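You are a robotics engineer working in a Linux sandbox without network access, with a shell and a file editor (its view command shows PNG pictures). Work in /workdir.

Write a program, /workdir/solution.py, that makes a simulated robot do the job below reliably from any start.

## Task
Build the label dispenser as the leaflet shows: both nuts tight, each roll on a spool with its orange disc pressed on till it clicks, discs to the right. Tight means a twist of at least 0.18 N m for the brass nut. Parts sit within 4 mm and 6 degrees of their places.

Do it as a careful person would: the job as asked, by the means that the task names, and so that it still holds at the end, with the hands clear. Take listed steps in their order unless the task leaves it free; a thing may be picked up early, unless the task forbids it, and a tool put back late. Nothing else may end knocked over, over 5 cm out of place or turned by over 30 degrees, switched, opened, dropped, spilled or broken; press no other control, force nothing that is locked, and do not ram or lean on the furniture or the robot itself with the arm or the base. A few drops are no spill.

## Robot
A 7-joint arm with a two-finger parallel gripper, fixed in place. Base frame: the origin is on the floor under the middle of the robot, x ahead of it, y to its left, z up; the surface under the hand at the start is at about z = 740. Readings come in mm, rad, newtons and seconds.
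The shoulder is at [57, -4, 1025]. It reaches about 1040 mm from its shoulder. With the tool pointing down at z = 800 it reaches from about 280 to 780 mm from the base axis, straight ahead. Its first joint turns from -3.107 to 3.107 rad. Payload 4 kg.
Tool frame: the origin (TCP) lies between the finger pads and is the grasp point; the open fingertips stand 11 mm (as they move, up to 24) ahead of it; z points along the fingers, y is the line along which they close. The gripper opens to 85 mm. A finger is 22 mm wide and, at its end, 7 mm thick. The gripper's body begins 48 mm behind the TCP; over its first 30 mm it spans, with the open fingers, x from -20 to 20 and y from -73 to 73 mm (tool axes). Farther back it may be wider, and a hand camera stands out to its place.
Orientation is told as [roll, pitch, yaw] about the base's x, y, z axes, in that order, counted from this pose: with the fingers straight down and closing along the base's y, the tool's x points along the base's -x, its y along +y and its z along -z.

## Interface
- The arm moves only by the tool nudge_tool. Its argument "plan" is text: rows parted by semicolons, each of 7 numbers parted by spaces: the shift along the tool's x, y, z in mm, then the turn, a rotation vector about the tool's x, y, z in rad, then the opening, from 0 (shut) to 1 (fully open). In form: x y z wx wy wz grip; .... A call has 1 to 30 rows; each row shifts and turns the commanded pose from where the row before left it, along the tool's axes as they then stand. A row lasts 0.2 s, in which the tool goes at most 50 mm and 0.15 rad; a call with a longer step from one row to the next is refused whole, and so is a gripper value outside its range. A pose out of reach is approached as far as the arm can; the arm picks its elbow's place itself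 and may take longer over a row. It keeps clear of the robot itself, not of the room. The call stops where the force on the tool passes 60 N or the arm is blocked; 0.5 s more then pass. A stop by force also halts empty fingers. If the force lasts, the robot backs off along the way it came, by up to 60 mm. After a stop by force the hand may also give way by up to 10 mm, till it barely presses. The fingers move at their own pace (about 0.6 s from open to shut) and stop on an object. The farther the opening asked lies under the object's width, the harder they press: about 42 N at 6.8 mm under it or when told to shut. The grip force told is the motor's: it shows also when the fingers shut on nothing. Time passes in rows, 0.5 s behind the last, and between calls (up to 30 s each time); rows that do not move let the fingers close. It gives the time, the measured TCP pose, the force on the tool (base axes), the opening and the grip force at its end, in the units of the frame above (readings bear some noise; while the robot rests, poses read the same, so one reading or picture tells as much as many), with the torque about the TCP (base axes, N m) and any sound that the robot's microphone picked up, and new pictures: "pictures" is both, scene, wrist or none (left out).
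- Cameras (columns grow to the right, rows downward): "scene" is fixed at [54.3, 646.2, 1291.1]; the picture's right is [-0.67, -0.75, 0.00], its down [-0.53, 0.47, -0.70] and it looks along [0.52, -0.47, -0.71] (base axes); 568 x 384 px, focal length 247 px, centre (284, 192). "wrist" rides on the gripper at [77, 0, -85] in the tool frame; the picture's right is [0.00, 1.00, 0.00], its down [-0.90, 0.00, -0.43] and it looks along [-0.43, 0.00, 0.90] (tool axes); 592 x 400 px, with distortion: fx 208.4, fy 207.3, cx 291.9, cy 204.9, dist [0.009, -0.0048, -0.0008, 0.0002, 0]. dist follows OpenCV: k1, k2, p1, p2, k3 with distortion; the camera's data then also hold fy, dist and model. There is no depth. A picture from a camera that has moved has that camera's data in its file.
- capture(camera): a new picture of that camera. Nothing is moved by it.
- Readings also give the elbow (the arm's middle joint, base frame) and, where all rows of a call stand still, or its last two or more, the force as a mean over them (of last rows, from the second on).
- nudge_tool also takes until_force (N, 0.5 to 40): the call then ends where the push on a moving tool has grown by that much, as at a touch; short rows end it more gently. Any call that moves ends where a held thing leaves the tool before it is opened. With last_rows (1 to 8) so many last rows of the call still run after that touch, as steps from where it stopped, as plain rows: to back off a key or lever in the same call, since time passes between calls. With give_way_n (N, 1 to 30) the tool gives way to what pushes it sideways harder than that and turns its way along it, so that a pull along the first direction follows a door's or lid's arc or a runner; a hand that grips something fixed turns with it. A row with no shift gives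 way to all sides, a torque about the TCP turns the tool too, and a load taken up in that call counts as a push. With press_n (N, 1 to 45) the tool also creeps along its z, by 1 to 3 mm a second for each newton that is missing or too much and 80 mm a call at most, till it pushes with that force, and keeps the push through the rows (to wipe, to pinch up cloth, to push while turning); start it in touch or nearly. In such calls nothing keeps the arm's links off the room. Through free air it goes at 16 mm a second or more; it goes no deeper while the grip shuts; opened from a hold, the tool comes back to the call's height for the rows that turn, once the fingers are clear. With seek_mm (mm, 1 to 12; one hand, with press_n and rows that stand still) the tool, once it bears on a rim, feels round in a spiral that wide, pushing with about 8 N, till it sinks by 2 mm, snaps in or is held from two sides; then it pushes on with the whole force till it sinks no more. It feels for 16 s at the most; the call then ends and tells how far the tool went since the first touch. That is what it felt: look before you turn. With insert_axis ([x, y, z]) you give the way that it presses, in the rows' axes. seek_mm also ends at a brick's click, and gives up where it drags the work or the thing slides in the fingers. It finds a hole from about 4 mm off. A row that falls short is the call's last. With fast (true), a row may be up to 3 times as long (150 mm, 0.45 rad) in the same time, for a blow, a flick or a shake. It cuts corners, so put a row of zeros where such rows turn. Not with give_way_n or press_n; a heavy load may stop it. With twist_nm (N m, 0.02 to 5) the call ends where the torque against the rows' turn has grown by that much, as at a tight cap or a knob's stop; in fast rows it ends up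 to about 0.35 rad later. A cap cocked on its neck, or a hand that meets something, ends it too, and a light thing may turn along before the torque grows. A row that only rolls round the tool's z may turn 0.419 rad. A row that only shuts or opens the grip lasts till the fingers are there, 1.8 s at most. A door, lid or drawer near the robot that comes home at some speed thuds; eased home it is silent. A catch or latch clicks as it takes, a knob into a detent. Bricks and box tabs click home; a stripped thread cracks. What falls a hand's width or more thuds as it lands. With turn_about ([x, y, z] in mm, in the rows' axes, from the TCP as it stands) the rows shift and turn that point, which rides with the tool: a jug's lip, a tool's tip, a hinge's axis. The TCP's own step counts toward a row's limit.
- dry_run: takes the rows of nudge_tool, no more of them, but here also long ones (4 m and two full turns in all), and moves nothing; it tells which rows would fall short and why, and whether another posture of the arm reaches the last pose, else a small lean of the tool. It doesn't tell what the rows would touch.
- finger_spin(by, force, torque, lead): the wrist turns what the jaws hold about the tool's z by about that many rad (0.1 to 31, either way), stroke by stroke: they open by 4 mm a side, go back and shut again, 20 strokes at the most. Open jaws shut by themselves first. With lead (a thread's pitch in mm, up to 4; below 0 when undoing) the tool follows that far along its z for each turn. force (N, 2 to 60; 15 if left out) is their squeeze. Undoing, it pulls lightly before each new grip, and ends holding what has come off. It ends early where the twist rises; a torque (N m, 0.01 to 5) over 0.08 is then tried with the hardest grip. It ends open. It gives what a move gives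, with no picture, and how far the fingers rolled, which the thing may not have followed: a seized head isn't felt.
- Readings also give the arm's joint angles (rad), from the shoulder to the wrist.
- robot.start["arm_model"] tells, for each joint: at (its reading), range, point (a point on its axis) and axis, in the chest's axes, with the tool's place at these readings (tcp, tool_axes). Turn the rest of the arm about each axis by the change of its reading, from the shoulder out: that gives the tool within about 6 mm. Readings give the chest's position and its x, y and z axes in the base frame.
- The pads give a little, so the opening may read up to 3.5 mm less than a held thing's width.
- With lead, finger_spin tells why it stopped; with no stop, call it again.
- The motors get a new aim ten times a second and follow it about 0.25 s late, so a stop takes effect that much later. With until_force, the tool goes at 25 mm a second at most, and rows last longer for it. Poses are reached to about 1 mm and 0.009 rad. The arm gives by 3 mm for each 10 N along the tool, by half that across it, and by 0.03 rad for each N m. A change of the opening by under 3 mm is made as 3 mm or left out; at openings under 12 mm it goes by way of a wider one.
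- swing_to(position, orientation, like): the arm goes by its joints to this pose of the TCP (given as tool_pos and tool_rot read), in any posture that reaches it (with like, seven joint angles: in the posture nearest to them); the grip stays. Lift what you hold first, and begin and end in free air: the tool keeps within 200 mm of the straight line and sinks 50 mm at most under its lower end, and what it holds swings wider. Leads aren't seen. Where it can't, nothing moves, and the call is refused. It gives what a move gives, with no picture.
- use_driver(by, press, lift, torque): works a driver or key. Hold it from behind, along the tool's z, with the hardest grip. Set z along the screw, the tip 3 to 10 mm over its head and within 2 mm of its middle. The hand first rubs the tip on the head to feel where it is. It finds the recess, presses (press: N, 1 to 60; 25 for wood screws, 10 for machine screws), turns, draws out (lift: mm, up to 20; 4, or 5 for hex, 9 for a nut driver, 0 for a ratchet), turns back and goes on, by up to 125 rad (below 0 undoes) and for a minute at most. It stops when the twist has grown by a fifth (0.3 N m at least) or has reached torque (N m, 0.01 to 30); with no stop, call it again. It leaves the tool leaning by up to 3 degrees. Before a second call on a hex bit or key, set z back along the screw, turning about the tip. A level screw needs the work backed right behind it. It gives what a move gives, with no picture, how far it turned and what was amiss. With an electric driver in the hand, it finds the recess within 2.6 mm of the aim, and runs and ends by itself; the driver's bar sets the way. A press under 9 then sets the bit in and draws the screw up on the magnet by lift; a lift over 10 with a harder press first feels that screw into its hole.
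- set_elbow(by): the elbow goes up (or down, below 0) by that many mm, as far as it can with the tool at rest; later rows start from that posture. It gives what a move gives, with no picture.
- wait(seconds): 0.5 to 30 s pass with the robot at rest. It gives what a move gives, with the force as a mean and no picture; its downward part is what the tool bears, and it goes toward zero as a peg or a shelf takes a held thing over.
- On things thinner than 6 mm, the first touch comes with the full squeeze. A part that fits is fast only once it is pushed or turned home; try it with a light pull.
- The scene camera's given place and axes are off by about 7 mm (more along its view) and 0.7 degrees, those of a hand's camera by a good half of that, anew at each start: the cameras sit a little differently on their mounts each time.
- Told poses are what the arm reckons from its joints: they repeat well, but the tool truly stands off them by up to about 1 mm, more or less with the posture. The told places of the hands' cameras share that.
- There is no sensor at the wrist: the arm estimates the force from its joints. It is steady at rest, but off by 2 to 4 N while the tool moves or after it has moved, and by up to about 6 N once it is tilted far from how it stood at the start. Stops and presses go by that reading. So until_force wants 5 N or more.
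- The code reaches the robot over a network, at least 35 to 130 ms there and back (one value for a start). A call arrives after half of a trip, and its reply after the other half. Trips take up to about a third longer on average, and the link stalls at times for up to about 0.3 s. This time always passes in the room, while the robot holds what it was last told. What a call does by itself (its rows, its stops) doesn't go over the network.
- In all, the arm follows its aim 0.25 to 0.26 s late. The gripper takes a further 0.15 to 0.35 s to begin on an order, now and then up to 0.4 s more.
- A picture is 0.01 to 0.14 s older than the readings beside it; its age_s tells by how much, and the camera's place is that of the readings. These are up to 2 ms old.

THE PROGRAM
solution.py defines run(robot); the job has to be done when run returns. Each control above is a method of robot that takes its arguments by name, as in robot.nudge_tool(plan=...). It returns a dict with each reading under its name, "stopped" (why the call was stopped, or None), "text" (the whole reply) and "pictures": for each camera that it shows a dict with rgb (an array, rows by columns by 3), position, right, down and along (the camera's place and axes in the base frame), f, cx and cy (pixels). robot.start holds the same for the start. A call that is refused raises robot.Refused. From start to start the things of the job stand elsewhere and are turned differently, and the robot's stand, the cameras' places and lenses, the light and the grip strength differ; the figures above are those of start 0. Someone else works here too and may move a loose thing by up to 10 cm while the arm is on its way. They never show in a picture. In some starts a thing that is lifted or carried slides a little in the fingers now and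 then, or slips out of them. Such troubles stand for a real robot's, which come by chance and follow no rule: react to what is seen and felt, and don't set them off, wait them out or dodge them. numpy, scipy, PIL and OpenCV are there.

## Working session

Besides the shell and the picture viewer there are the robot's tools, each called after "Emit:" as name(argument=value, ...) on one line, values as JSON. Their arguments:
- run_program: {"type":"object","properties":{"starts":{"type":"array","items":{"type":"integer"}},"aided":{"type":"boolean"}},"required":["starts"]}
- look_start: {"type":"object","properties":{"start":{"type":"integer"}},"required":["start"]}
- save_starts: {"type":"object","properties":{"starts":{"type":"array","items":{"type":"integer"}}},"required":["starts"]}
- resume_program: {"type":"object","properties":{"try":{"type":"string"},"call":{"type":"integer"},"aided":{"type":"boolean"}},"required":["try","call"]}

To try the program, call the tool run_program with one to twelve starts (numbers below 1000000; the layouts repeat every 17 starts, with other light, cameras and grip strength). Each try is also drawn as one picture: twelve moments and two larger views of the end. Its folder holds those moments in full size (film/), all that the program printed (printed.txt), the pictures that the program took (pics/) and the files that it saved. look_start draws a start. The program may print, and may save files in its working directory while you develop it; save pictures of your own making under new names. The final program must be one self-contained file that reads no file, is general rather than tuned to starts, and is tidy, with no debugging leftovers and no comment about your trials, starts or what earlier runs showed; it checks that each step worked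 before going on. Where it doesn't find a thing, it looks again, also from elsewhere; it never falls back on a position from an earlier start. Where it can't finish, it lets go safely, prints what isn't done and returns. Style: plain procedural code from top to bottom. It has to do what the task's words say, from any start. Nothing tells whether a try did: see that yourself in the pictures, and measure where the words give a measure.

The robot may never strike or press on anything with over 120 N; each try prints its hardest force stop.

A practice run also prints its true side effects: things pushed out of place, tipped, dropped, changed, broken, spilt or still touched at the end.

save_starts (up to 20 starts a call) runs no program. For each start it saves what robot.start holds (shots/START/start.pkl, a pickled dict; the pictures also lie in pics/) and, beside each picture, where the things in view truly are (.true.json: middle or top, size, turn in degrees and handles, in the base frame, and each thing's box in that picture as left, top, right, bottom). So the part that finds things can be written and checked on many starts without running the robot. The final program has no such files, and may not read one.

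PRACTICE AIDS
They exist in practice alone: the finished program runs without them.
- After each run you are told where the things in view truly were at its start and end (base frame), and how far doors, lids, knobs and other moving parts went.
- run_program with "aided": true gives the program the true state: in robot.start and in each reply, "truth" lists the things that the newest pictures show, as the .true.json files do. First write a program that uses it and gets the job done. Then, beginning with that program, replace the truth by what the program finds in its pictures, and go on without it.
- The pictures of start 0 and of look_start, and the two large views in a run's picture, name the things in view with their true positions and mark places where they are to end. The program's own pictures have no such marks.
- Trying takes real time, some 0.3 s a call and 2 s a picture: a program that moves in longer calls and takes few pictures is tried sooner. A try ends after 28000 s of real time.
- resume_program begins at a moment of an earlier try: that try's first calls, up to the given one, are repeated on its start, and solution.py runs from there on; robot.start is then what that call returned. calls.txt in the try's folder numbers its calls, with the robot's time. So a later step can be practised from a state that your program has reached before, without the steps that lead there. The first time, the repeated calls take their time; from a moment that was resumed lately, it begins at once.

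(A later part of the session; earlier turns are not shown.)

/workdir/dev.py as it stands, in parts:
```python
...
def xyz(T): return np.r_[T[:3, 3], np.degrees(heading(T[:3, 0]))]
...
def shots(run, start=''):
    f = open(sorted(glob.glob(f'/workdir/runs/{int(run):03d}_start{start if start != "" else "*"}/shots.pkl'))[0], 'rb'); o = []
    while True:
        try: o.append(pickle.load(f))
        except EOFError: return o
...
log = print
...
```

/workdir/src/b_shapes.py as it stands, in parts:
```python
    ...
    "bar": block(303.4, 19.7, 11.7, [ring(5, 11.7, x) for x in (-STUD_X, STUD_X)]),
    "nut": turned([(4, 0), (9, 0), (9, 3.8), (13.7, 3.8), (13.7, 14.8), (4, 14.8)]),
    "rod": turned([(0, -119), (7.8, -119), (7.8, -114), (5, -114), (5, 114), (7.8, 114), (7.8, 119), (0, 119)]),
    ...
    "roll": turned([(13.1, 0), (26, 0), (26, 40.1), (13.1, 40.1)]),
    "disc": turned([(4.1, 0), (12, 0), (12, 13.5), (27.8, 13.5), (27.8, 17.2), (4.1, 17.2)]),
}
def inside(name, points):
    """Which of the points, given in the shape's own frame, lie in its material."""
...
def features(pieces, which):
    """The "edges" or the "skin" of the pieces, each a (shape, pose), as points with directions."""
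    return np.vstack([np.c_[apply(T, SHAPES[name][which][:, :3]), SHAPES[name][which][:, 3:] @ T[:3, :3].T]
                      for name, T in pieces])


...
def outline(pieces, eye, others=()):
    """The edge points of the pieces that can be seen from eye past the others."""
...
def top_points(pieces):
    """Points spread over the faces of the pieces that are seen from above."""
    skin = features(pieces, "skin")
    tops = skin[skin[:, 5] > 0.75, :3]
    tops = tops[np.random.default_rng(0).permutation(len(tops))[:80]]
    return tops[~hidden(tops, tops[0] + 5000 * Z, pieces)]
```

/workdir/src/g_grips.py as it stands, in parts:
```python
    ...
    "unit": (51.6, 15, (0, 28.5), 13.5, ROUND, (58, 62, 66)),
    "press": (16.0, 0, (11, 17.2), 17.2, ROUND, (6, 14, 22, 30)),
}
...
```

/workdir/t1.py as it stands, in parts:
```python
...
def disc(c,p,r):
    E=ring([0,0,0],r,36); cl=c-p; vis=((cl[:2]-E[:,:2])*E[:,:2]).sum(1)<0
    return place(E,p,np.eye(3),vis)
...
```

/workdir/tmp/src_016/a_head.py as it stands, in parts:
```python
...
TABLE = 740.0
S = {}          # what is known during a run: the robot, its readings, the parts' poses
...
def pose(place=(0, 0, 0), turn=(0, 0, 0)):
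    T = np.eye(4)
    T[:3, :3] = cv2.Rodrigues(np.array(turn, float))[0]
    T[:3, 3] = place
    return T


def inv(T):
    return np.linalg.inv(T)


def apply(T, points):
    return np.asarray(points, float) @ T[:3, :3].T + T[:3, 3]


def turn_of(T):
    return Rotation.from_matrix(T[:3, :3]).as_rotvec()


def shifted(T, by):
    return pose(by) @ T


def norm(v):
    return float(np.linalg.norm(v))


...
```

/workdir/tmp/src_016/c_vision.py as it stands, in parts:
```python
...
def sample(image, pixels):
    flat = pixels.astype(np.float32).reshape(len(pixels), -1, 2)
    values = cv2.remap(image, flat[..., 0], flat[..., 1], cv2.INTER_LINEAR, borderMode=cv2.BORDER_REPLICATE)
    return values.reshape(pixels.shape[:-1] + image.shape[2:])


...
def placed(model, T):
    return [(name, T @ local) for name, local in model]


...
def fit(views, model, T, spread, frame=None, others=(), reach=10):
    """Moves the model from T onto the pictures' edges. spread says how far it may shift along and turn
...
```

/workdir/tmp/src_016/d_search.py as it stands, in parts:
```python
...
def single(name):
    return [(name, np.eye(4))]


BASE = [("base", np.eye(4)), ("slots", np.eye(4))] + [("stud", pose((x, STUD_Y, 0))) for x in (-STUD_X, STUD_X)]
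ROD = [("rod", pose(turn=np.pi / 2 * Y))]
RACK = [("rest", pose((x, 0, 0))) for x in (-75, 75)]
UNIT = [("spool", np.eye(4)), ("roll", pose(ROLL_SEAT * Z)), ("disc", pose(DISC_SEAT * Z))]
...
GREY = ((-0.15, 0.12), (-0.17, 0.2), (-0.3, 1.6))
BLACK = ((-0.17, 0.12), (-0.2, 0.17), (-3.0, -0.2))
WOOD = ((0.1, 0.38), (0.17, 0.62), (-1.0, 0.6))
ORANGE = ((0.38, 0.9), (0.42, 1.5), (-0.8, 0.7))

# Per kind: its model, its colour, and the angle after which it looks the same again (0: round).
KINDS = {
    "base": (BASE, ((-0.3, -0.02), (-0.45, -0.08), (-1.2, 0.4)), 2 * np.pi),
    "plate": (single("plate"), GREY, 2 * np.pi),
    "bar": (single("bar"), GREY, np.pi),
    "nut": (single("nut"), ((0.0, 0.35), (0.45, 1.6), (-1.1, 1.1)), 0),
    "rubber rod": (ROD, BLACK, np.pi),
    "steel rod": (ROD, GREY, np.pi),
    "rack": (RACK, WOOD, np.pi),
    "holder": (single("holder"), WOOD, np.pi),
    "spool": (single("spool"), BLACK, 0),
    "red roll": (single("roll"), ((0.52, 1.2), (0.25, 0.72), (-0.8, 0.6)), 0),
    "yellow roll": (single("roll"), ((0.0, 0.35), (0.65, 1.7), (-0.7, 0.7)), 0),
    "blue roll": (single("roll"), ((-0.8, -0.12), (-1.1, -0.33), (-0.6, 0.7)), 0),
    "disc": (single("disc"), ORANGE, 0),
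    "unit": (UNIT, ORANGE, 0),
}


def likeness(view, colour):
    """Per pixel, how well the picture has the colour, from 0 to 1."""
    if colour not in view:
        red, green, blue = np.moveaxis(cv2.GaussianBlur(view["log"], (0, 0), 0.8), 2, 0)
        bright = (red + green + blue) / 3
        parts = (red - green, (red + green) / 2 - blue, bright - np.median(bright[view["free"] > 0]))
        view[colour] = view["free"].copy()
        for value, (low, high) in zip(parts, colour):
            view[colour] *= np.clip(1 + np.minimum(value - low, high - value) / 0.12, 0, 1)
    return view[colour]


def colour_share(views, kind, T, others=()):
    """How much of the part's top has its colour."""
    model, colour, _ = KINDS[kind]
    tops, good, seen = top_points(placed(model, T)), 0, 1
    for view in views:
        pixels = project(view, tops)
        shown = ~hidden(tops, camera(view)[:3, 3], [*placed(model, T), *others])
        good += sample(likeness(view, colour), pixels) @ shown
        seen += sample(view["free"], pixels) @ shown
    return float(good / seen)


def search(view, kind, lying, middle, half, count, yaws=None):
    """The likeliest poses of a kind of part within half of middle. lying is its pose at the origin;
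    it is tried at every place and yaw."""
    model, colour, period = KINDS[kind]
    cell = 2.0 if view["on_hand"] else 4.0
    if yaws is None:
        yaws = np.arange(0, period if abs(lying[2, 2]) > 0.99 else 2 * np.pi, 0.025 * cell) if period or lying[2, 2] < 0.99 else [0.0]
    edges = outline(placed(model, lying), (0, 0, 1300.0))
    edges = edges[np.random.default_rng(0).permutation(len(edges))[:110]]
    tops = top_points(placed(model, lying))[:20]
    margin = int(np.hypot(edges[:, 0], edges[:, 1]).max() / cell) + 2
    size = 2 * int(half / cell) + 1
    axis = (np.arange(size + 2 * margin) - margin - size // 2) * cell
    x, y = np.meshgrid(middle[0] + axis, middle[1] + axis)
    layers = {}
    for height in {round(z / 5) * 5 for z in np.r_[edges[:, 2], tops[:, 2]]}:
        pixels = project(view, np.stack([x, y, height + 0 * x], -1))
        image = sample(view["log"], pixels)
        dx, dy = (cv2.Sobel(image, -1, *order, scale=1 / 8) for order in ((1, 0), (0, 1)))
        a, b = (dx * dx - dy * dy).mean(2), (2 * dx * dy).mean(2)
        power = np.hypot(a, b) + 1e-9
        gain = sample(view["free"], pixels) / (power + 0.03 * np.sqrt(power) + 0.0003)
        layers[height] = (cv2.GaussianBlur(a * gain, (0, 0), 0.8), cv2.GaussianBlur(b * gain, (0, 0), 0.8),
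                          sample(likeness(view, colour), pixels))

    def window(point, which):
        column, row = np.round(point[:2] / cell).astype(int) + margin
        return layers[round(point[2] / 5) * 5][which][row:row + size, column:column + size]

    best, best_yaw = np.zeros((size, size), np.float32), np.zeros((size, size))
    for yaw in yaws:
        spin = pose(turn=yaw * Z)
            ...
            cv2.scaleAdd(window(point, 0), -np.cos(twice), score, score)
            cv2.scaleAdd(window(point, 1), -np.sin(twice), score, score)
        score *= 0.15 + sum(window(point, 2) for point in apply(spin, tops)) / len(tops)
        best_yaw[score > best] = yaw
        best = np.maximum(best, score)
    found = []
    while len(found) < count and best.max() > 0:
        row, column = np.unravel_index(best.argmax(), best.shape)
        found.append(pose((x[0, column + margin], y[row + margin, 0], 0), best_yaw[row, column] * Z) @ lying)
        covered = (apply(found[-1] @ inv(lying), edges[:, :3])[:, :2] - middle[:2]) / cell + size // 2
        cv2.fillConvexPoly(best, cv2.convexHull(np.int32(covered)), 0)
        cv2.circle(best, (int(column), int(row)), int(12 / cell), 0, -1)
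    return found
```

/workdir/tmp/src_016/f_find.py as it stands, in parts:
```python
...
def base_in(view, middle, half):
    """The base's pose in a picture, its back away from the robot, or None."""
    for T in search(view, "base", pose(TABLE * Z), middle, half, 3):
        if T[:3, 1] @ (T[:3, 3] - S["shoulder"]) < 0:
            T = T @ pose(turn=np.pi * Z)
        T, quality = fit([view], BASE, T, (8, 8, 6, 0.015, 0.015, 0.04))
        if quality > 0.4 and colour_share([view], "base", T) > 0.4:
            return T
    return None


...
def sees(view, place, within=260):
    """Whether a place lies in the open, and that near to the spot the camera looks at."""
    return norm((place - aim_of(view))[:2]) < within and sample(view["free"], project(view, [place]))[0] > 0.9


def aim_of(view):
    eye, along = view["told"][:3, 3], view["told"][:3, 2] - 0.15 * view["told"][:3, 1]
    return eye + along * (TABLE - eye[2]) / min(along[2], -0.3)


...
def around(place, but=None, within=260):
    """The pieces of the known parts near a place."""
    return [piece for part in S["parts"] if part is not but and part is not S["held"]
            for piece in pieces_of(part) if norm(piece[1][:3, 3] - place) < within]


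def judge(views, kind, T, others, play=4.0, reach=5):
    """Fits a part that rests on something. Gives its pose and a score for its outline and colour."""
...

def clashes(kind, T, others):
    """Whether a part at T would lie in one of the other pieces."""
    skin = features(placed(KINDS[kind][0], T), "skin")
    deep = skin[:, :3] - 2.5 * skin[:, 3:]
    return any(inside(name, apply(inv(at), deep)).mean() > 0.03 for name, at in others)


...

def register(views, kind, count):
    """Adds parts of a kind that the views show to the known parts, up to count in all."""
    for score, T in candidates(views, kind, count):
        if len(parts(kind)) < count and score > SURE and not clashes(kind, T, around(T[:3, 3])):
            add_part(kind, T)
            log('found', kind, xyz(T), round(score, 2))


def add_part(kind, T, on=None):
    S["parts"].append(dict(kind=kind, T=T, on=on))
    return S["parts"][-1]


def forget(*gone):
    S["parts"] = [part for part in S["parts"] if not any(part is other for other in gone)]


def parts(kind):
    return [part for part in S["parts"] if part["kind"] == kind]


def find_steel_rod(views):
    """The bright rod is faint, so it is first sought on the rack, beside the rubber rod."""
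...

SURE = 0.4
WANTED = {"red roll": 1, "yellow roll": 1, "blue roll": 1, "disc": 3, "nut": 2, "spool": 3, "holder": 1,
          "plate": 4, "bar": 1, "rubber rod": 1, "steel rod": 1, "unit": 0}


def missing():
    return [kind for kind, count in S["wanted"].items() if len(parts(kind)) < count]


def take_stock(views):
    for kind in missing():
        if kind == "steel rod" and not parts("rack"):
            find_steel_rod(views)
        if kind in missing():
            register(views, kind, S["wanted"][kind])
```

View /workdir/tmp/a.png

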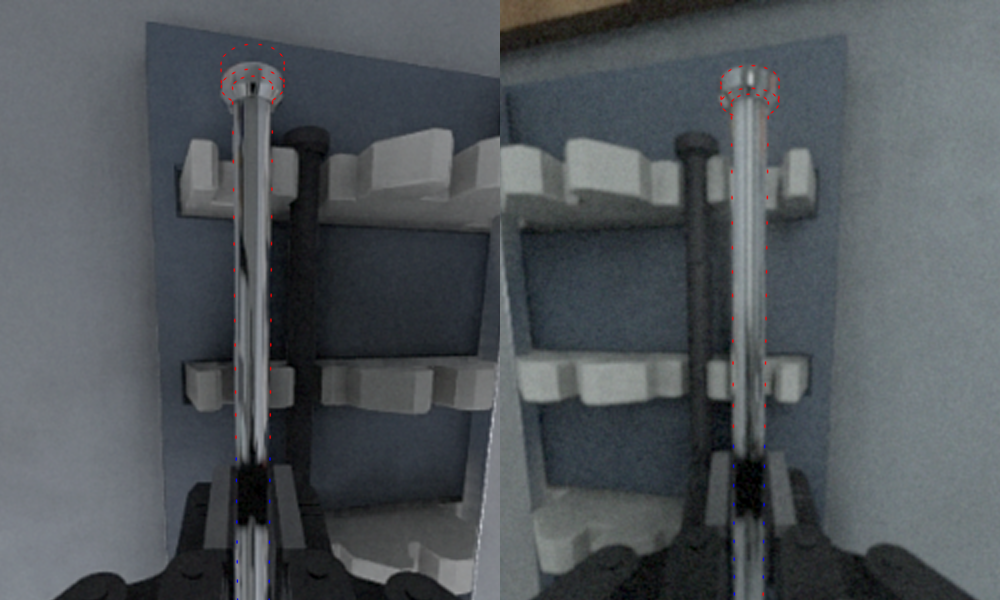

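```bash
cd /workdir && grep -A7 "15.99" runs/016_start20/log.txt | cut -c1-260; grep -A6 "10.47" runs/017_start24/log.txt | cut -c1-260
```

```text
   in hand steel rod [-0.09 -0.42 15.99] 1.0 0.64
SLID
follow base [-0.06 -0.62  0.   -0.04] 0.71
#317 fit_rods>attempt>fit_part>insert>bring>move 1  t588 [401.5, 415.6, 827.3] F [0.4, 1.1, -1.1] M [-0.17, 0.2, 0.31] w 9.9 32.4 q [ 0.6  0.7 -0.2  1.8 -0.2  0.5  1.9]  
#318 fit_rods>attempt>fit_part>insert>lower 11 {'until_force': 6} t591 [401.3, 416.5, 808.8] F [0.0, 2.3, -1.1] M [-0.17, -0.15, 0.28] w 9.9 32.9 q [ 0.6  0.7 -0.2  1.8 -0.2  0.5  1.9]  stopped in row 11: the force on the tool changed by as much as was asked; 
seated 0.62
#319 fit_rods>attempt>fit_part>let_go>set_fingers 1  t592 [401.4, 415.9, 808.8] F [-1.2, 2.1, 1.6] M [-0.39, -0.24, 0.16] w 16.5 0.1 q [ 0.6  0.7 -0.2  1.8 -0.2  0.5  1.9]  
#320 fit_rods>attempt>fit_part>let_go>rise>move 2  t593 [400.6, 416.2, 844.6] F [0.5, 0.3, -0.6] M [-0.02, 0.1, 0.06] w 16.5 0.0 q [ 0.6  0.6 -0.2  1.7 -0.2  0.6  1.8]  
   in hand steel rod [ 3.17  0.25 10.47] -0.7 0.6
follow base [-0.33 -0.1   0.    0.16] 0.53
#529 fit_rods>attempt>fit_part>insert>bring>move 1  t982 [484.4, -0.1, 811.2] F [-0.7, 0.4, -1.9] M [-0.29, -0.12, -0.21] w 10.1 32.1 q [ 0.5  0.6  0.4  2.1  0.3  0.3 -2. ]  
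#530 fit_rods>attempt>fit_part>insert>lower 11 {'until_force': 6} t985 [485.8, -0.3, 793.0] F [0.0, -0.2, 2.6] M [-0.14, -0.13, 0.02] w 10.1 32.1 q [ 0.5  0.6  0.4  2.1  0.3  0.2 -2. ]  stopped in row 11: the force on the tool changed by as much as was asked; 
seated 0.23
#531 fit_rods>attempt>fit_part>let_go>set_fingers 1  t986 [485.8, -0.3, 793.0] F [-1.1, -0.3, 2.0] M [-0.14, -0.13, 0.01] w 16.0 0.0 q [ 0.5  0.6  0.4  2.1  0.3  0.2 -2. ]  
#532 fit_rods>attempt>fit_part>let_go>rise>move 2  t988 [485.2, -0.4, 828.2] F [0.1, 0.5, -0.1] M [-0.34, -0.12, -0.26] w 16.0 0.1 q [ 0.5  0.5  0.4  2.1  0.3  0.3 -2. ]  
```

```bash
cd /workdir && cp -r src tmp/src_017 && cat > ed.py <<'E'
def sub(f, a, b):
    s = open('/workdir/src/' + f).read(); assert s.count(a) == 1, (f, a, s.count(a)); open('/workdir/src/' + f, 'w').write(s.replace(a, b))
def cut(f, a, b, new):
    """replace from marker a up to (not including) marker b (None: end)"""
    s = open('/workdir/src/' + f).read(); i = s.index(a); j = len(s) if b is None else s.index(b, i); open('/workdir/src/' + f, 'w').write(s[:i] + new + s[j:])
E
python - <<'E'
from ed import *
sub('b_shapes.py', '(12, 13.5), (27.8, 13.5), (27.8, 17.2), (4.1, 17.2)', '(12, 13), (28.5, 13), (28.5, 17), (4.1, 17)')
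sub('b_shapes.py', '(9, 3.8), (13.7, 3.8)', '(9, 4.2), (13.7, 4.2)')
sub('g_grips.py', '(11, 17.2), 17.2,', '(11, 17), 17,')
cut('d_search.py', 'ORANGE = ', 'def colour_share', '''ORANGE = ((0.38, 0.9), (0.42, 1.5), (-0.8, 0.7))
LABELS = {"red": ((0.52, 1.2), (0.25, 0.72), (-0.8, 0.6)), "yellow": ((0.0, 0.35), (0.65, 1.7), (-0.7, 0.7)),
          "blue": ((-0.8, -0.12), (-1.1, -0.33), (-0.6, 0.7))}

# Per kind: its model, its colours, and the angle after which it looks the same again (0: round).
# A unit is a spool with its roll and disc.
KINDS = {
    "base": (BASE, [((-0.3, -0.02), (-0.45, -0.08), (-1.2, 0.4))], 2 * np.pi),
    "plate": (single("plate"), [GREY], 2 * np.pi),
    "bar": (single("bar"), [GREY], np.pi),
    "nut": (single("nut"), [((0.0, 0.35), (0.45, 1.6), (-1.1, 1.1))], 0),
    "rubber rod": (ROD, [BLACK], np.pi),
    "steel rod": (ROD, [GREY], np.pi),
    "rack": (RACK, [WOOD], np.pi),
    "holder": (single("holder"), [WOOD], np.pi),
    "spool": (single("spool"), [BLACK], 0),
    "disc": (single("disc"), [ORANGE], 0),
    **{name + " roll": (single("roll"), [colour], 0) for name, colour in LABELS.items()},
    **{name + " unit": (UNIT, [colour, ORANGE], 0) for name, colour in LABELS.items()},
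}


def sort_of(kind):
    return kind.split()[-1]


def likeness(view, kind):
    """Per pixel, how well the picture has a colour of the kind, from 0 to 1."""
    if kind not in view:
        red, green, blue = np.moveaxis(cv2.GaussianBlur(view["log"], (0, 0), 0.8), 2, 0)
        bright = (red + green + blue) / 3
        values = (red - green, (red + green) / 2 - blue, bright - np.median(bright[view["free"] > 0]))
        view[kind] = view["free"] * np.max([np.prod([np.clip(1 + np.minimum(value - low, high - value) / 0.12, 0, 1)
                                                     for value, (low, high) in zip(values, colour)], 0)
                                            for colour in KINDS[kind][1]], 0)
    return view[kind]


''')
sub('d_search.py', '''    model, colour, _ = KINDS[kind]
    tops, good''', '''    model = KINDS[kind][0]
    tops, good''')
sub('d_search.py', 'good += sample(likeness(view, colour), pixels)', 'good += sample(likeness(view, kind), pixels)')
cut('d_search.py', 'def search(', '    size = 2 * int', '''def search(view, kind, lying, middle, half, count):
    """(score, pose) for the likeliest poses of a kind of part within half of middle. lying is its pose at the origin;
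    it is tried at every place and yaw."""
    model, _, period = KINDS[kind]
    cell = 2.0 if view["on_hand"] else 4.0
    edges = outline(placed(model, lying), (0, 0, 1300.0))
    edges = edges[np.random.default_rng(0).permutation(len(edges))[:110]]
    tops = top_points(placed(model, lying))[:20]
    radius = np.hypot(edges[:, 0], edges[:, 1]).max()
    yaws = np.arange(0, period + 0.01 if abs(lying[2, 2]) > 0.999 else 2 * np.pi, cell * max(0.025, 1.8 / radius))
    margin = int(radius / cell) + 2
''')
sub('d_search.py', 'sample(likeness(view, colour), pixels))', 'sample(likeness(view, kind), pixels))')
cut('d_search.py', '        found.append(pose(', '        cv2.fillConvexPoly(best', '''        T = pose((x[0, column + margin], y[row + margin, 0], 0), best_yaw[row, column] * Z)
        found.append((best.max() / len(edges), T @ lying))
        covered = (apply(T, edges[:, :3])[:, :2] - middle[:2]) / cell + size // 2
''')
sub('b_shapes.py', 'tops = skin[skin[:, 5] > 0.75, :3]', 'tops = skin[skin[:, 5] > 0.68, :3]')
sub('f_find.py', 'for T in search(view, "base"', 'for _, T in search(view, "base"')
cut('f_find.py', 'def clashes(', 'def register(', '''def overlap(kind, T, others, depth):
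    """The share of a part's surface that would lie more than depth inside one of the other pieces."""
    skin = features(placed(KINDS[kind][0], T), "skin")
    deep = skin[:, :3] - depth * skin[:, 3:]
    return max([inside(name, apply(inv(at), deep)).mean() for name, at in others], default=0)


def clashes(kind, T, others):
    return overlap(kind, T, others, 2.5) > 0.03


def candidates(views, kind, count, but=None, middle=None, half=230, older=()):
    """(score, pose) for the free places where the views show something like the part as it is laid out, best first.
    The older views help to judge them."""
    lying = pose((TABLE + {"rod": 17, "spool": 4}.get(sort_of(kind), 0)) * Z)
    found, tried = [], []
    for view in views:
        for _, T in search(view, kind, lying, aim_of(view) if middle is None else middle, half, count + 2):
            near = [v for v in (*views, *older) if v is view or sees(v, T[:3, 3])]
            others = around(T[:3, 3], but)
            if any(abs(inv(old) @ T - np.eye(4)).max() < 2 and old[:3, 0] @ T[:3, 0] > 0.99 for old in tried):
                continue
            tried.append(T)
            if colour_share(near, kind, T, others) > 0.4 and not clashes(kind, T, others):
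                found.append(judge(near, kind, T, others)[::-1])
    return sorted(found, key=lambda entry: -entry[0])


''')
cut('f_find.py', 'def register(', 'def forget(', '''def add_part(kind, T, on=None):
    S["parts"].append(dict(kind=kind, T=T, on=on, strayed=False))
    return S["parts"][-1]


''')
cut('f_find.py', 'SURE = 0.4', None, '''SURE = 0.4
WANTED = {"red roll": 1, "yellow roll": 1, "blue roll": 1, "disc": 3, "nut": 2, "spool": 3, "holder": 1,
          "plate": 4, "bar": 1, "rubber rod": 1, "steel rod": 1}


def missing():
    return [kind for kind, count in WANTED.items() if len(parts(kind)) < count]


def take_stock(views, older=()):
    """Adds the missing parts that the views show to the known parts."""
    for kind in missing():
        if kind == "steel rod" and not parts("rack"):
            find_steel_rod([*views, *older])
        if kind in missing():
            for score, T in candidates(views, kind, WANTED[kind], older=older):
                if kind in missing() and score > SURE and not clashes(kind, T, around(T[:3, 3])):
                    add_part(kind, T)
                    log('found', kind, xyz(T), round(score, 2))


# ---------------------------------------------------------------- finding a part that has fallen or been moved

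# The turns from upright in which a part may come to rest, on the table or leaning on other parts.
RESTS = {"plate": np.outer((0, 0.5, -0.5, 1.05, -1.05, 1.57, -1.57), Y),
         "bar": (0 * Y, 0.12 * Y, 0.25 * Y, 0.8 * X, 1.57 * X), "rod": np.outer((0, 0.12, 0.25), Y),
         "nut": np.outer((0, 0.7, 1.57, 2.4, 3.14), Y), "roll": np.outer((0, 0.7, 1.57), Y),
         "disc": np.outer((0, 0.35, 0.7, 1.3, 2.6, 3.14), Y), "spool": np.outer((0.3, 0.9, 1.57, 2.0), Y),
         "unit": np.outer((0.3, 1.2, 1.57, 1.95, 2.85), Y)}


def points_of(kind, T):
    return features(placed(KINDS[kind][0], T), "edges")[:, :3]


def middle_of(kind, T):
    points = points_of(kind, np.eye(4))
    return apply(T, (points.min(0) + points.max(0)) / 2)


def guesses(view, kind, middle, half, lifts):
    """(score, pose) for the ways in which the view suggests that a part lies, that far above the table."""
    found = []
    for turn in RESTS[sort_of(kind)]:
        lying = pose(turn=turn)
        lying[:3, 3] = *-middle_of(kind, lying)[:2], TABLE - points_of(kind, lying)[:, 2].min()
        for lift in lifts:
            for score, T in search(view, kind, shifted(lying, lift * Z), middle, half, 3):
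                others = around(T[:3, 3])
                borne = lift == 0 or overlap(kind, shifted(T, -15 * Z), others, 0) > 0
                if borne and not clashes(kind, shifted(T, 6 * Z), others):
                    found.append((score, T))
    return found


def settle(views, kind, T):
    """Fits a part that may lie anyhow. Gives a score for its outline and colour, and its pose."""
    x, y, z = np.ptp(points_of(kind, np.eye(4)), axis=0)
    turns = np.minimum(0.3, 22 / np.hypot((y, x, x), (z, z, y))) * (sort_of(kind) != "rod", 1, KINDS[kind][2] > 0)
    others = around(T[:3, 3])
    for share, reach in ((1, 12), (0.4, 5)):
        frame = pose(middle_of(kind, T), turn_of(T))
        T, quality = fit(views, KINDS[kind][0], T, share * np.r_[7, 7, 7, turns], frame, others, reach)
    if points_of(kind, T)[:, 2].min() < TABLE - 4 or clashes(kind, T, others):
        return 0.0, T
    return quality * colour_share(views, kind, T, others), T


def best_of(found, count):
    return sorted(found, key=lambda entry: -entry[0])[:count]
''')
E
cat > t22.py <<'E'
from dev import *
import sys
for st, kind in ((18, 'nut'), (22, 'plate'), (26, 'plate')):
    sh = shots(17, st)
    k = [i for i, s in enumerate(sh) if s['name'].endswith('pic') and 'travel' in s['name']][0]
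    S.update(sh[k]['state']); spot = S['tool'][:3, 3]
    gone = min([p for p in S['parts'] if p['kind'] == kind and 'home' in p and p['on'] is None], key=lambda p: 0); forget(gone)
    views = [v for v in map(vw, sh[k:k+9]) if sees(v, np.r_[spot[:2], TABLE], 200)]
    views.sort(key=lambda v: norm((v['told'][:3, 3] - spot)[:2]))
    t0 = time.time()
    g = best_of([e for v in views[:2] for e in guesses(v, kind, spot, 140, (0, 18, 36, 54))], 12); t1 = time.time()
    r = [(*settle(views[:4], kind, T), s0) for s0, T in g]
    print(st, len(views), 'times', round(t1 - t0), round(time.time() - t1), [(t['centre'], t['yaw'], t['tilt']) for t in sh[k]['truth'] if kind in t['name']])
    for s, T, s0 in r: print('   ', round(s0, 2), round(s, 2), middle_of(kind, T), round(xyz(T)[3]), round(np.degrees(np.arccos(T[2, 2]))))
E
python t22.py
```

```text
18 2 times 2 1 [([146.0, 513.0, 747.0], 140.0, 180), ([469.0, 513.0, 783.0], 19.0, 0)]
    0.67 0.0 [145.29 514.36 744.19] -95 40
    0.61 0.0 [144.85 513.88 745.42] -29 32
    0.6 0.0 [145.33 512.55 743.37] 0 9
    0.6 0.4 [145.49 512.62 754.61] -71 150
    0.59 0.59 [145.53 512.74 747.25] 179 174
    0.57 0.28 [149.13 510.77 754.3 ] -28 33
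    0.54 0.0 [146.6  512.03 748.33] -23 146
    0.54 0.23 [151.36 509.43 757.7 ] -22 144
    0.53 0.31 [150.03 510.37 756.18] 180 179
    0.53 0.59 [145.53 512.74 747.25] 179 174
    0.53 0.0 [145.33 512.57 743.36] 0 9
    0.48 0.39 [151.29 509.83 754.82] 0 9
22 4 times 20 2 [([490.0, 502.0, 787.0], -40.0, 0), ([343.0, 678.0, 769.0], -43.0, 0), ([550.0, 450.0, 777.0], -39.0, 0), ([603.0, 406.0, 777.0], -39.0, 0)]
    0.45 0.69 [490.17 502.14 786.77] -40 0
    0.31 0.0 [543.39 455.73 823.65] -39 6
    0.29 0.0 [491.75 499.69 783.01] -38 19
    0.29 0.17 [586.57 367.37 809.25] 157 101
    0.29 0.15 [594.76 374.67 796.69] -16 94
    0.28 0.14 [601.86 347.52 771.34] -43 97
    0.28 0.0 [593.33 390.21 794.72] -38 112
    0.28 0.17 [480.46 414.01 801.01] -106 77
    0.27 0.0 [594.97 482.11 757.57] -49 89
    0.27 0.12 [611.69 461.59 809.33] -130 75
    0.27 0.15 [470.13 377.28 763.77] -129 77
    0.27 0.17 [488.68 366.   768.59] 37 78
26 5 times 19 2 [([534.0, 400.0, 769.0], -90.0, 0), ([673.0, 337.0, 769.0], -96.0, 0), ([516.0, -54.0, 777.0], -92.0, 0), ([571.0, 218.0, 759.0], -94.0, 65)]
    0.48 0.66 [570.64 217.84 758.35] -93 65
    0.4 0.65 [570.64 217.85 758.35] -93 65
    0.31 0.0 [530.75  61.99 759.96] -89 100
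    0.31 0.12 [583.03 110.45 792.61] 176 47
    0.3 0.18 [572.38 209.65 786.89] -109 75
    0.3 0.0 [522.9   62.28 760.11] 89 100
    0.3 0.0 [654.8   66.   757.96] -161 82
    0.29 0.3 [581.34 219.02 763.41] 81 74
    0.29 0.0 [589.97 105.57 781.85] 178 22
    0.29 0.2 [638.65 147.02 762.71] -5 93
    0.28 0.0 [529.43  45.13 751.47] 74 90
    0.28 0.0 [509.63  45.96 751.49] -87 90
```

```bash
cd /workdir && ls && wc -l src/*.py && cat src/a_head.py src/b_shapes.py
```

```text
__pycache__
dev.py
dev_tail.py
e1.py
ed.py
geo.py
lg.sh
lib0.py
lib1.py
mk.sh
mont.py
pics
runs
sh.py
shots
solution.py
src
start0
t1.py
t10.py
t11.py
t12.py
t13.py
t14.py
t15.py
t16.py
t17.py
t18.py
t19.py
t2.py
t20.py
t21.py
t22.py
t3.py
t4.py
t5.py
t6.py
t7.py
t8.py
t9.py
tmp
up.py
vis.py
x1.py
x2.py
x3.py
x4.py
   61 src/a_head.py
  142 src/b_shapes.py
  167 src/c_vision.py
  115 src/d_search.py
  171 src/e_motion.py
  195 src/f_find.py
  120 src/g_grips.py
  356 src/h_skills.py
   91 src/y_start.py
   54 src/z_run.py
 1472 total
"""Builds the label dispenser: plates, locking bar, nuts, rods, then three loaded spools.

Lengths are in mm, angles in rad, poses are 4 x 4 matrices in the robot's base frame.
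Parts are found by laying their known outlines over the hand camera's pictures.
"""
import cv2
import numpy as np
from scipy.spatial.transform import Rotation

X, Y, Z = np.eye(3)
TABLE = 740.0
S = {}          # what is known during a run: the robot, its readings, the parts' poses


# ---------------------------------------------------------------- poses

def pose(place=(0, 0, 0), turn=(0, 0, 0)):
    T = np.eye(4)
    T[:3, :3] = cv2.Rodrigues(np.array(turn, float))[0]
    T[:3, 3] = place
    return T


def inv(T):
    return np.linalg.inv(T)


def apply(T, points):
    return np.asarray(points, float) @ T[:3, :3].T + T[:3, 3]


def turn_of(T):
    return Rotation.from_matrix(T[:3, :3]).as_rotvec()


def shifted(T, by):
    return pose(by) @ T


def norm(v):
    return float(np.linalg.norm(v))


def level(angle):
    return np.array([np.cos(angle), np.sin(angle), 0.0])


def heading(v):
    return float(np.arctan2(v[1], v[0]))


def wrap(angle):
    return (angle + np.pi) % (2 * np.pi) - np.pi


def between(a, b):
    """The shortest turn that takes direction a to direction b."""
    axis = np.cross(a, b)
    return axis / max(norm(axis), 1e-9) * np.arctan2(norm(axis), a @ b)


# ---------------------------------------------------------------- the parts' shapes

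def spaced(low, high, gap):
    n = max(1, round(abs(high - low) / gap))
    return low + (high - low) * (np.arange(n) + 0.5) / n


def line(a, b, gap=6.0):
    """Points along an edge, each with the edge's direction."""
    a, b = np.array(a, float), np.array(b, float)
    along = (b - a) / norm(b - a)
    return np.array([(*(a + k * along), *along) for k in spaced(0, norm(b - a), gap)])


def ring(radius, z, x=0.0, y=0.0):
    a = np.linspace(0, 2 * np.pi, int(np.clip(radius * 2, 12, 44)), endpoint=False)
    c, s = np.cos(a), np.sin(a)
    return np.c_[x + radius * c, y + radius * s, z + 0 * a, -s, c, 0 * a]


def raster(profile):
    mask = np.zeros((1000, 1400), np.uint8)
    cv2.fillPoly(mask, [np.int32(np.round((np.array(profile) + (175, 125)) * 4))], 1)
    return cv2.erode(mask, np.ones((3, 3), np.uint8)) > 0


def sides(profile, gap):
    """Points round a profile, each with the outward direction."""
    return [(p[0], p[1], p[4], -p[3]) for a, b in zip(profile, profile[1:] + profile[:1])
            for p in line((*a, 0), (*b, 0), gap)]


def prism(profile, half, marks=(), gap=6.0):
    """A (y, z) profile drawn out along x from -half to half."""
    edges = list(marks)
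    for a, b in zip(profile, profile[1:] + profile[:1]):
        edges += [line((x, *a), (x, *b), gap) for x in (-half, half)]
        edges.append(line((-half, *a), (half, *a), min(gap, half * 0.7)))
    mask = raster(profile)
    skin = [(x, y, z, 0, ny, nz) for y, z, ny, nz in sides(profile, gap) for x in spaced(-half, half, gap)]
    rows, columns = np.nonzero(cv2.erode(np.uint8(mask), np.ones((15, 15), np.uint8))[::32, ::32])
    skin += [(side * half, 8 * c - 175, 8 * r - 125, side, 0, 0) for r, c in zip(rows, columns) for side in (-1, 1)]
    return dict(half=half, mask=mask, edges=np.vstack(edges), walls=[], skin=np.array(skin))


def block(length, width, height, marks=(), gap=8.0):
    y = width / 2
    return prism([(-y, 0), (y, 0), (y, height), (-y, height)], length / 2, marks, gap)


def turned(profile):
    """An (r, z) profile turned about z."""
    walls = [(a[0], a[1], b[1]) for a, b in zip(profile, profile[1:]) if a[0] == b[0] > 0]
    skin = [(*(r * level(a) + z * Z), *(nr * level(a) + nz * Z)) for r, z, nr, nz in sides(profile, 5.0) if r
            for a in spaced(0, 2 * np.pi, min(6 / r, 0.7))]
    return dict(half=None, mask=raster([(r or -2, z) for r, z in profile]), walls=walls, skin=np.array(skin),
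                edges=np.vstack([ring(r, z) for r, z in profile if r]))


def notch(middle, half, floor, top):
    return [(middle + half + 2.5, top), (middle + half, top - 2.5), (middle + half, floor),
            (middle - half, floor), (middle - half, top - 2.5), (middle - half - 2.5, top)]


def slot_rim(u):
    rim = [(u + x * 8.9, y * 76.9, 18) for x, y in ((-1, -1), (1, -1), (1, 1), (-1, 1))]
    return np.vstack([line(a, b, 8) for a, b in zip(rim, rim[1:] + rim[:1])])


# The base's frame: x to the right, y to the back (the studs' side), z up from the table.
SLOTS = (-103.5, -34.5, 34.5, 103.5)
STUD_X, STUD_Y = 137.0, 64.0
PIN_NOTCH, RUBBER_NOTCH, STEEL_NOTCH = 5.0, -35.5, -61.5
HOLES = (-90.0, 0.0, 90.0)
BAR_SEAT, NUT_SEAT, NUT_START, PITCH = 22.0, 34.0, 41.5, 1.25
SLOT_FLOOR, HOLE_FLOOR, ROLL_SEAT, DISC_SEAT = 8.0, 7.3, 12.0, 41.5
SHAPES = {
    "base": block(310, 170, 18),
    "slots": dict(block(8, 8, 8), edges=np.vstack([slot_rim(x) for x in SLOTS])),
    "stud": turned([(0, 18), (4, 18), (4, 44), (0, 45)]),
    "plate": prism([(-75, 0), (75, 0), (75, 14), (41, 14), (41, 37), (21, 58), *notch(PIN_NOTCH, 4.8, 42, 58),
                    (-9, 58), (-21.4, 45.5), (-21.4, 35.8), *notch(RUBBER_NOTCH, 5.6, 21.7, 35.8),
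                    *notch(STEEL_NOTCH, 5.6, 21.7, 35.8), (-75, 35.8)], 7.0),
    "bar": block(303.4, 19.7, 11.7, [ring(5, 11.7, x) for x in (-STUD_X, STUD_X)]),
    "nut": turned([(4, 0), (9, 0), (9, 4.2), (13.7, 4.2), (13.7, 14.8), (4, 14.8)]),
    "rod": turned([(0, -119), (7.8, -119), (7.8, -114), (5, -114), (5, 114), (7.8, 114), (7.8, 119), (0, 119)]),
    "rest": block(12, 70, 17, gap=5),
    "holder": block(242, 60, 15),
    "spool": turned([(0, 0), (4, 0), (4, 8), (29, 8), (29, 11.5), (12.2, 11.5), (12.2, 40.2), (4, 40.2), (4, 65), (0, 66)]),
    "roll": turned([(13.1, 0), (26, 0), (26, 40.1), (13.1, 40.1)]),
    "disc": turned([(4.1, 0), (12, 0), (12, 13), (28.5, 13), (28.5, 17), (4.1, 17)]),
}


def inside(name, points):
    """Which of the points, given in the shape's own frame, lie in its material."""
    shape = SHAPES[name]
    if shape["half"] is None:
        across, within = np.hypot(points[..., 0], points[..., 1]), True
    else:
        across, within = points[..., 1], abs(points[..., 0]) < shape["half"] - 0.25
    column = np.clip((across + 175) * 4 + 0.5, 0, 1399).astype(int)
    row = np.clip((points[..., 2] + 125) * 4 + 0.5, 0, 999).astype(int)
    return shape["mask"][row, column] & within


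def features(pieces, which):
    """The "edges" or the "skin" of the pieces, each a (shape, pose), as points with directions."""
    return np.vstack([np.c_[apply(T, SHAPES[name][which][:, :3]), SHAPES[name][which][:, 3:] @ T[:3, :3].T]
                      for name, T in pieces])


def hidden(points, eye, pieces):
    toward = (eye - points) / np.linalg.norm(eye - points, axis=1, keepdims=True)
    rays = points[:, None] + toward[:, None] * (0.8 + np.arange(30.0) ** 1.4)[:, None]
    return np.any([inside(name, apply(inv(T), rays)).any(1) for name, T in pieces], 0)


def outline(pieces, eye, others=()):
    """The edge points of the pieces that can be seen from eye past the others."""
    found = [features(pieces, "edges")]
    for name, T in pieces:
        local = apply(inv(T), eye)
        for radius, low, high in SHAPES[name]["walls"]:
            if norm(local[:2]) > 1.2 * radius:
                for side in (-1, 1):
                    rim = radius * level(heading(local) + side * np.arccos(radius / norm(local[:2])))
                    found.append(line(apply(T, rim + low * Z), apply(T, rim + high * Z), 3 + abs(high - low) / 60))
    found = np.vstack(found)
    toward = (eye - found[:, :3]) / np.linalg.norm(eye - found[:, :3], axis=1, keepdims=True)
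    found = found[abs((toward * found[:, 3:]).sum(1)) < 0.93]
    return found[~hidden(found[:, :3], eye, [*pieces, *others])]


def top_points(pieces):
    """Points spread over the faces of the pieces that are seen from above."""
    skin = features(pieces, "skin")
    tops = skin[skin[:, 5] > 0.68, :3]
    tops = tops[np.random.default_rng(0).permutation(len(tops))[:80]]
    return tops[~hidden(tops, tops[0] + 5000 * Z, pieces)]
```

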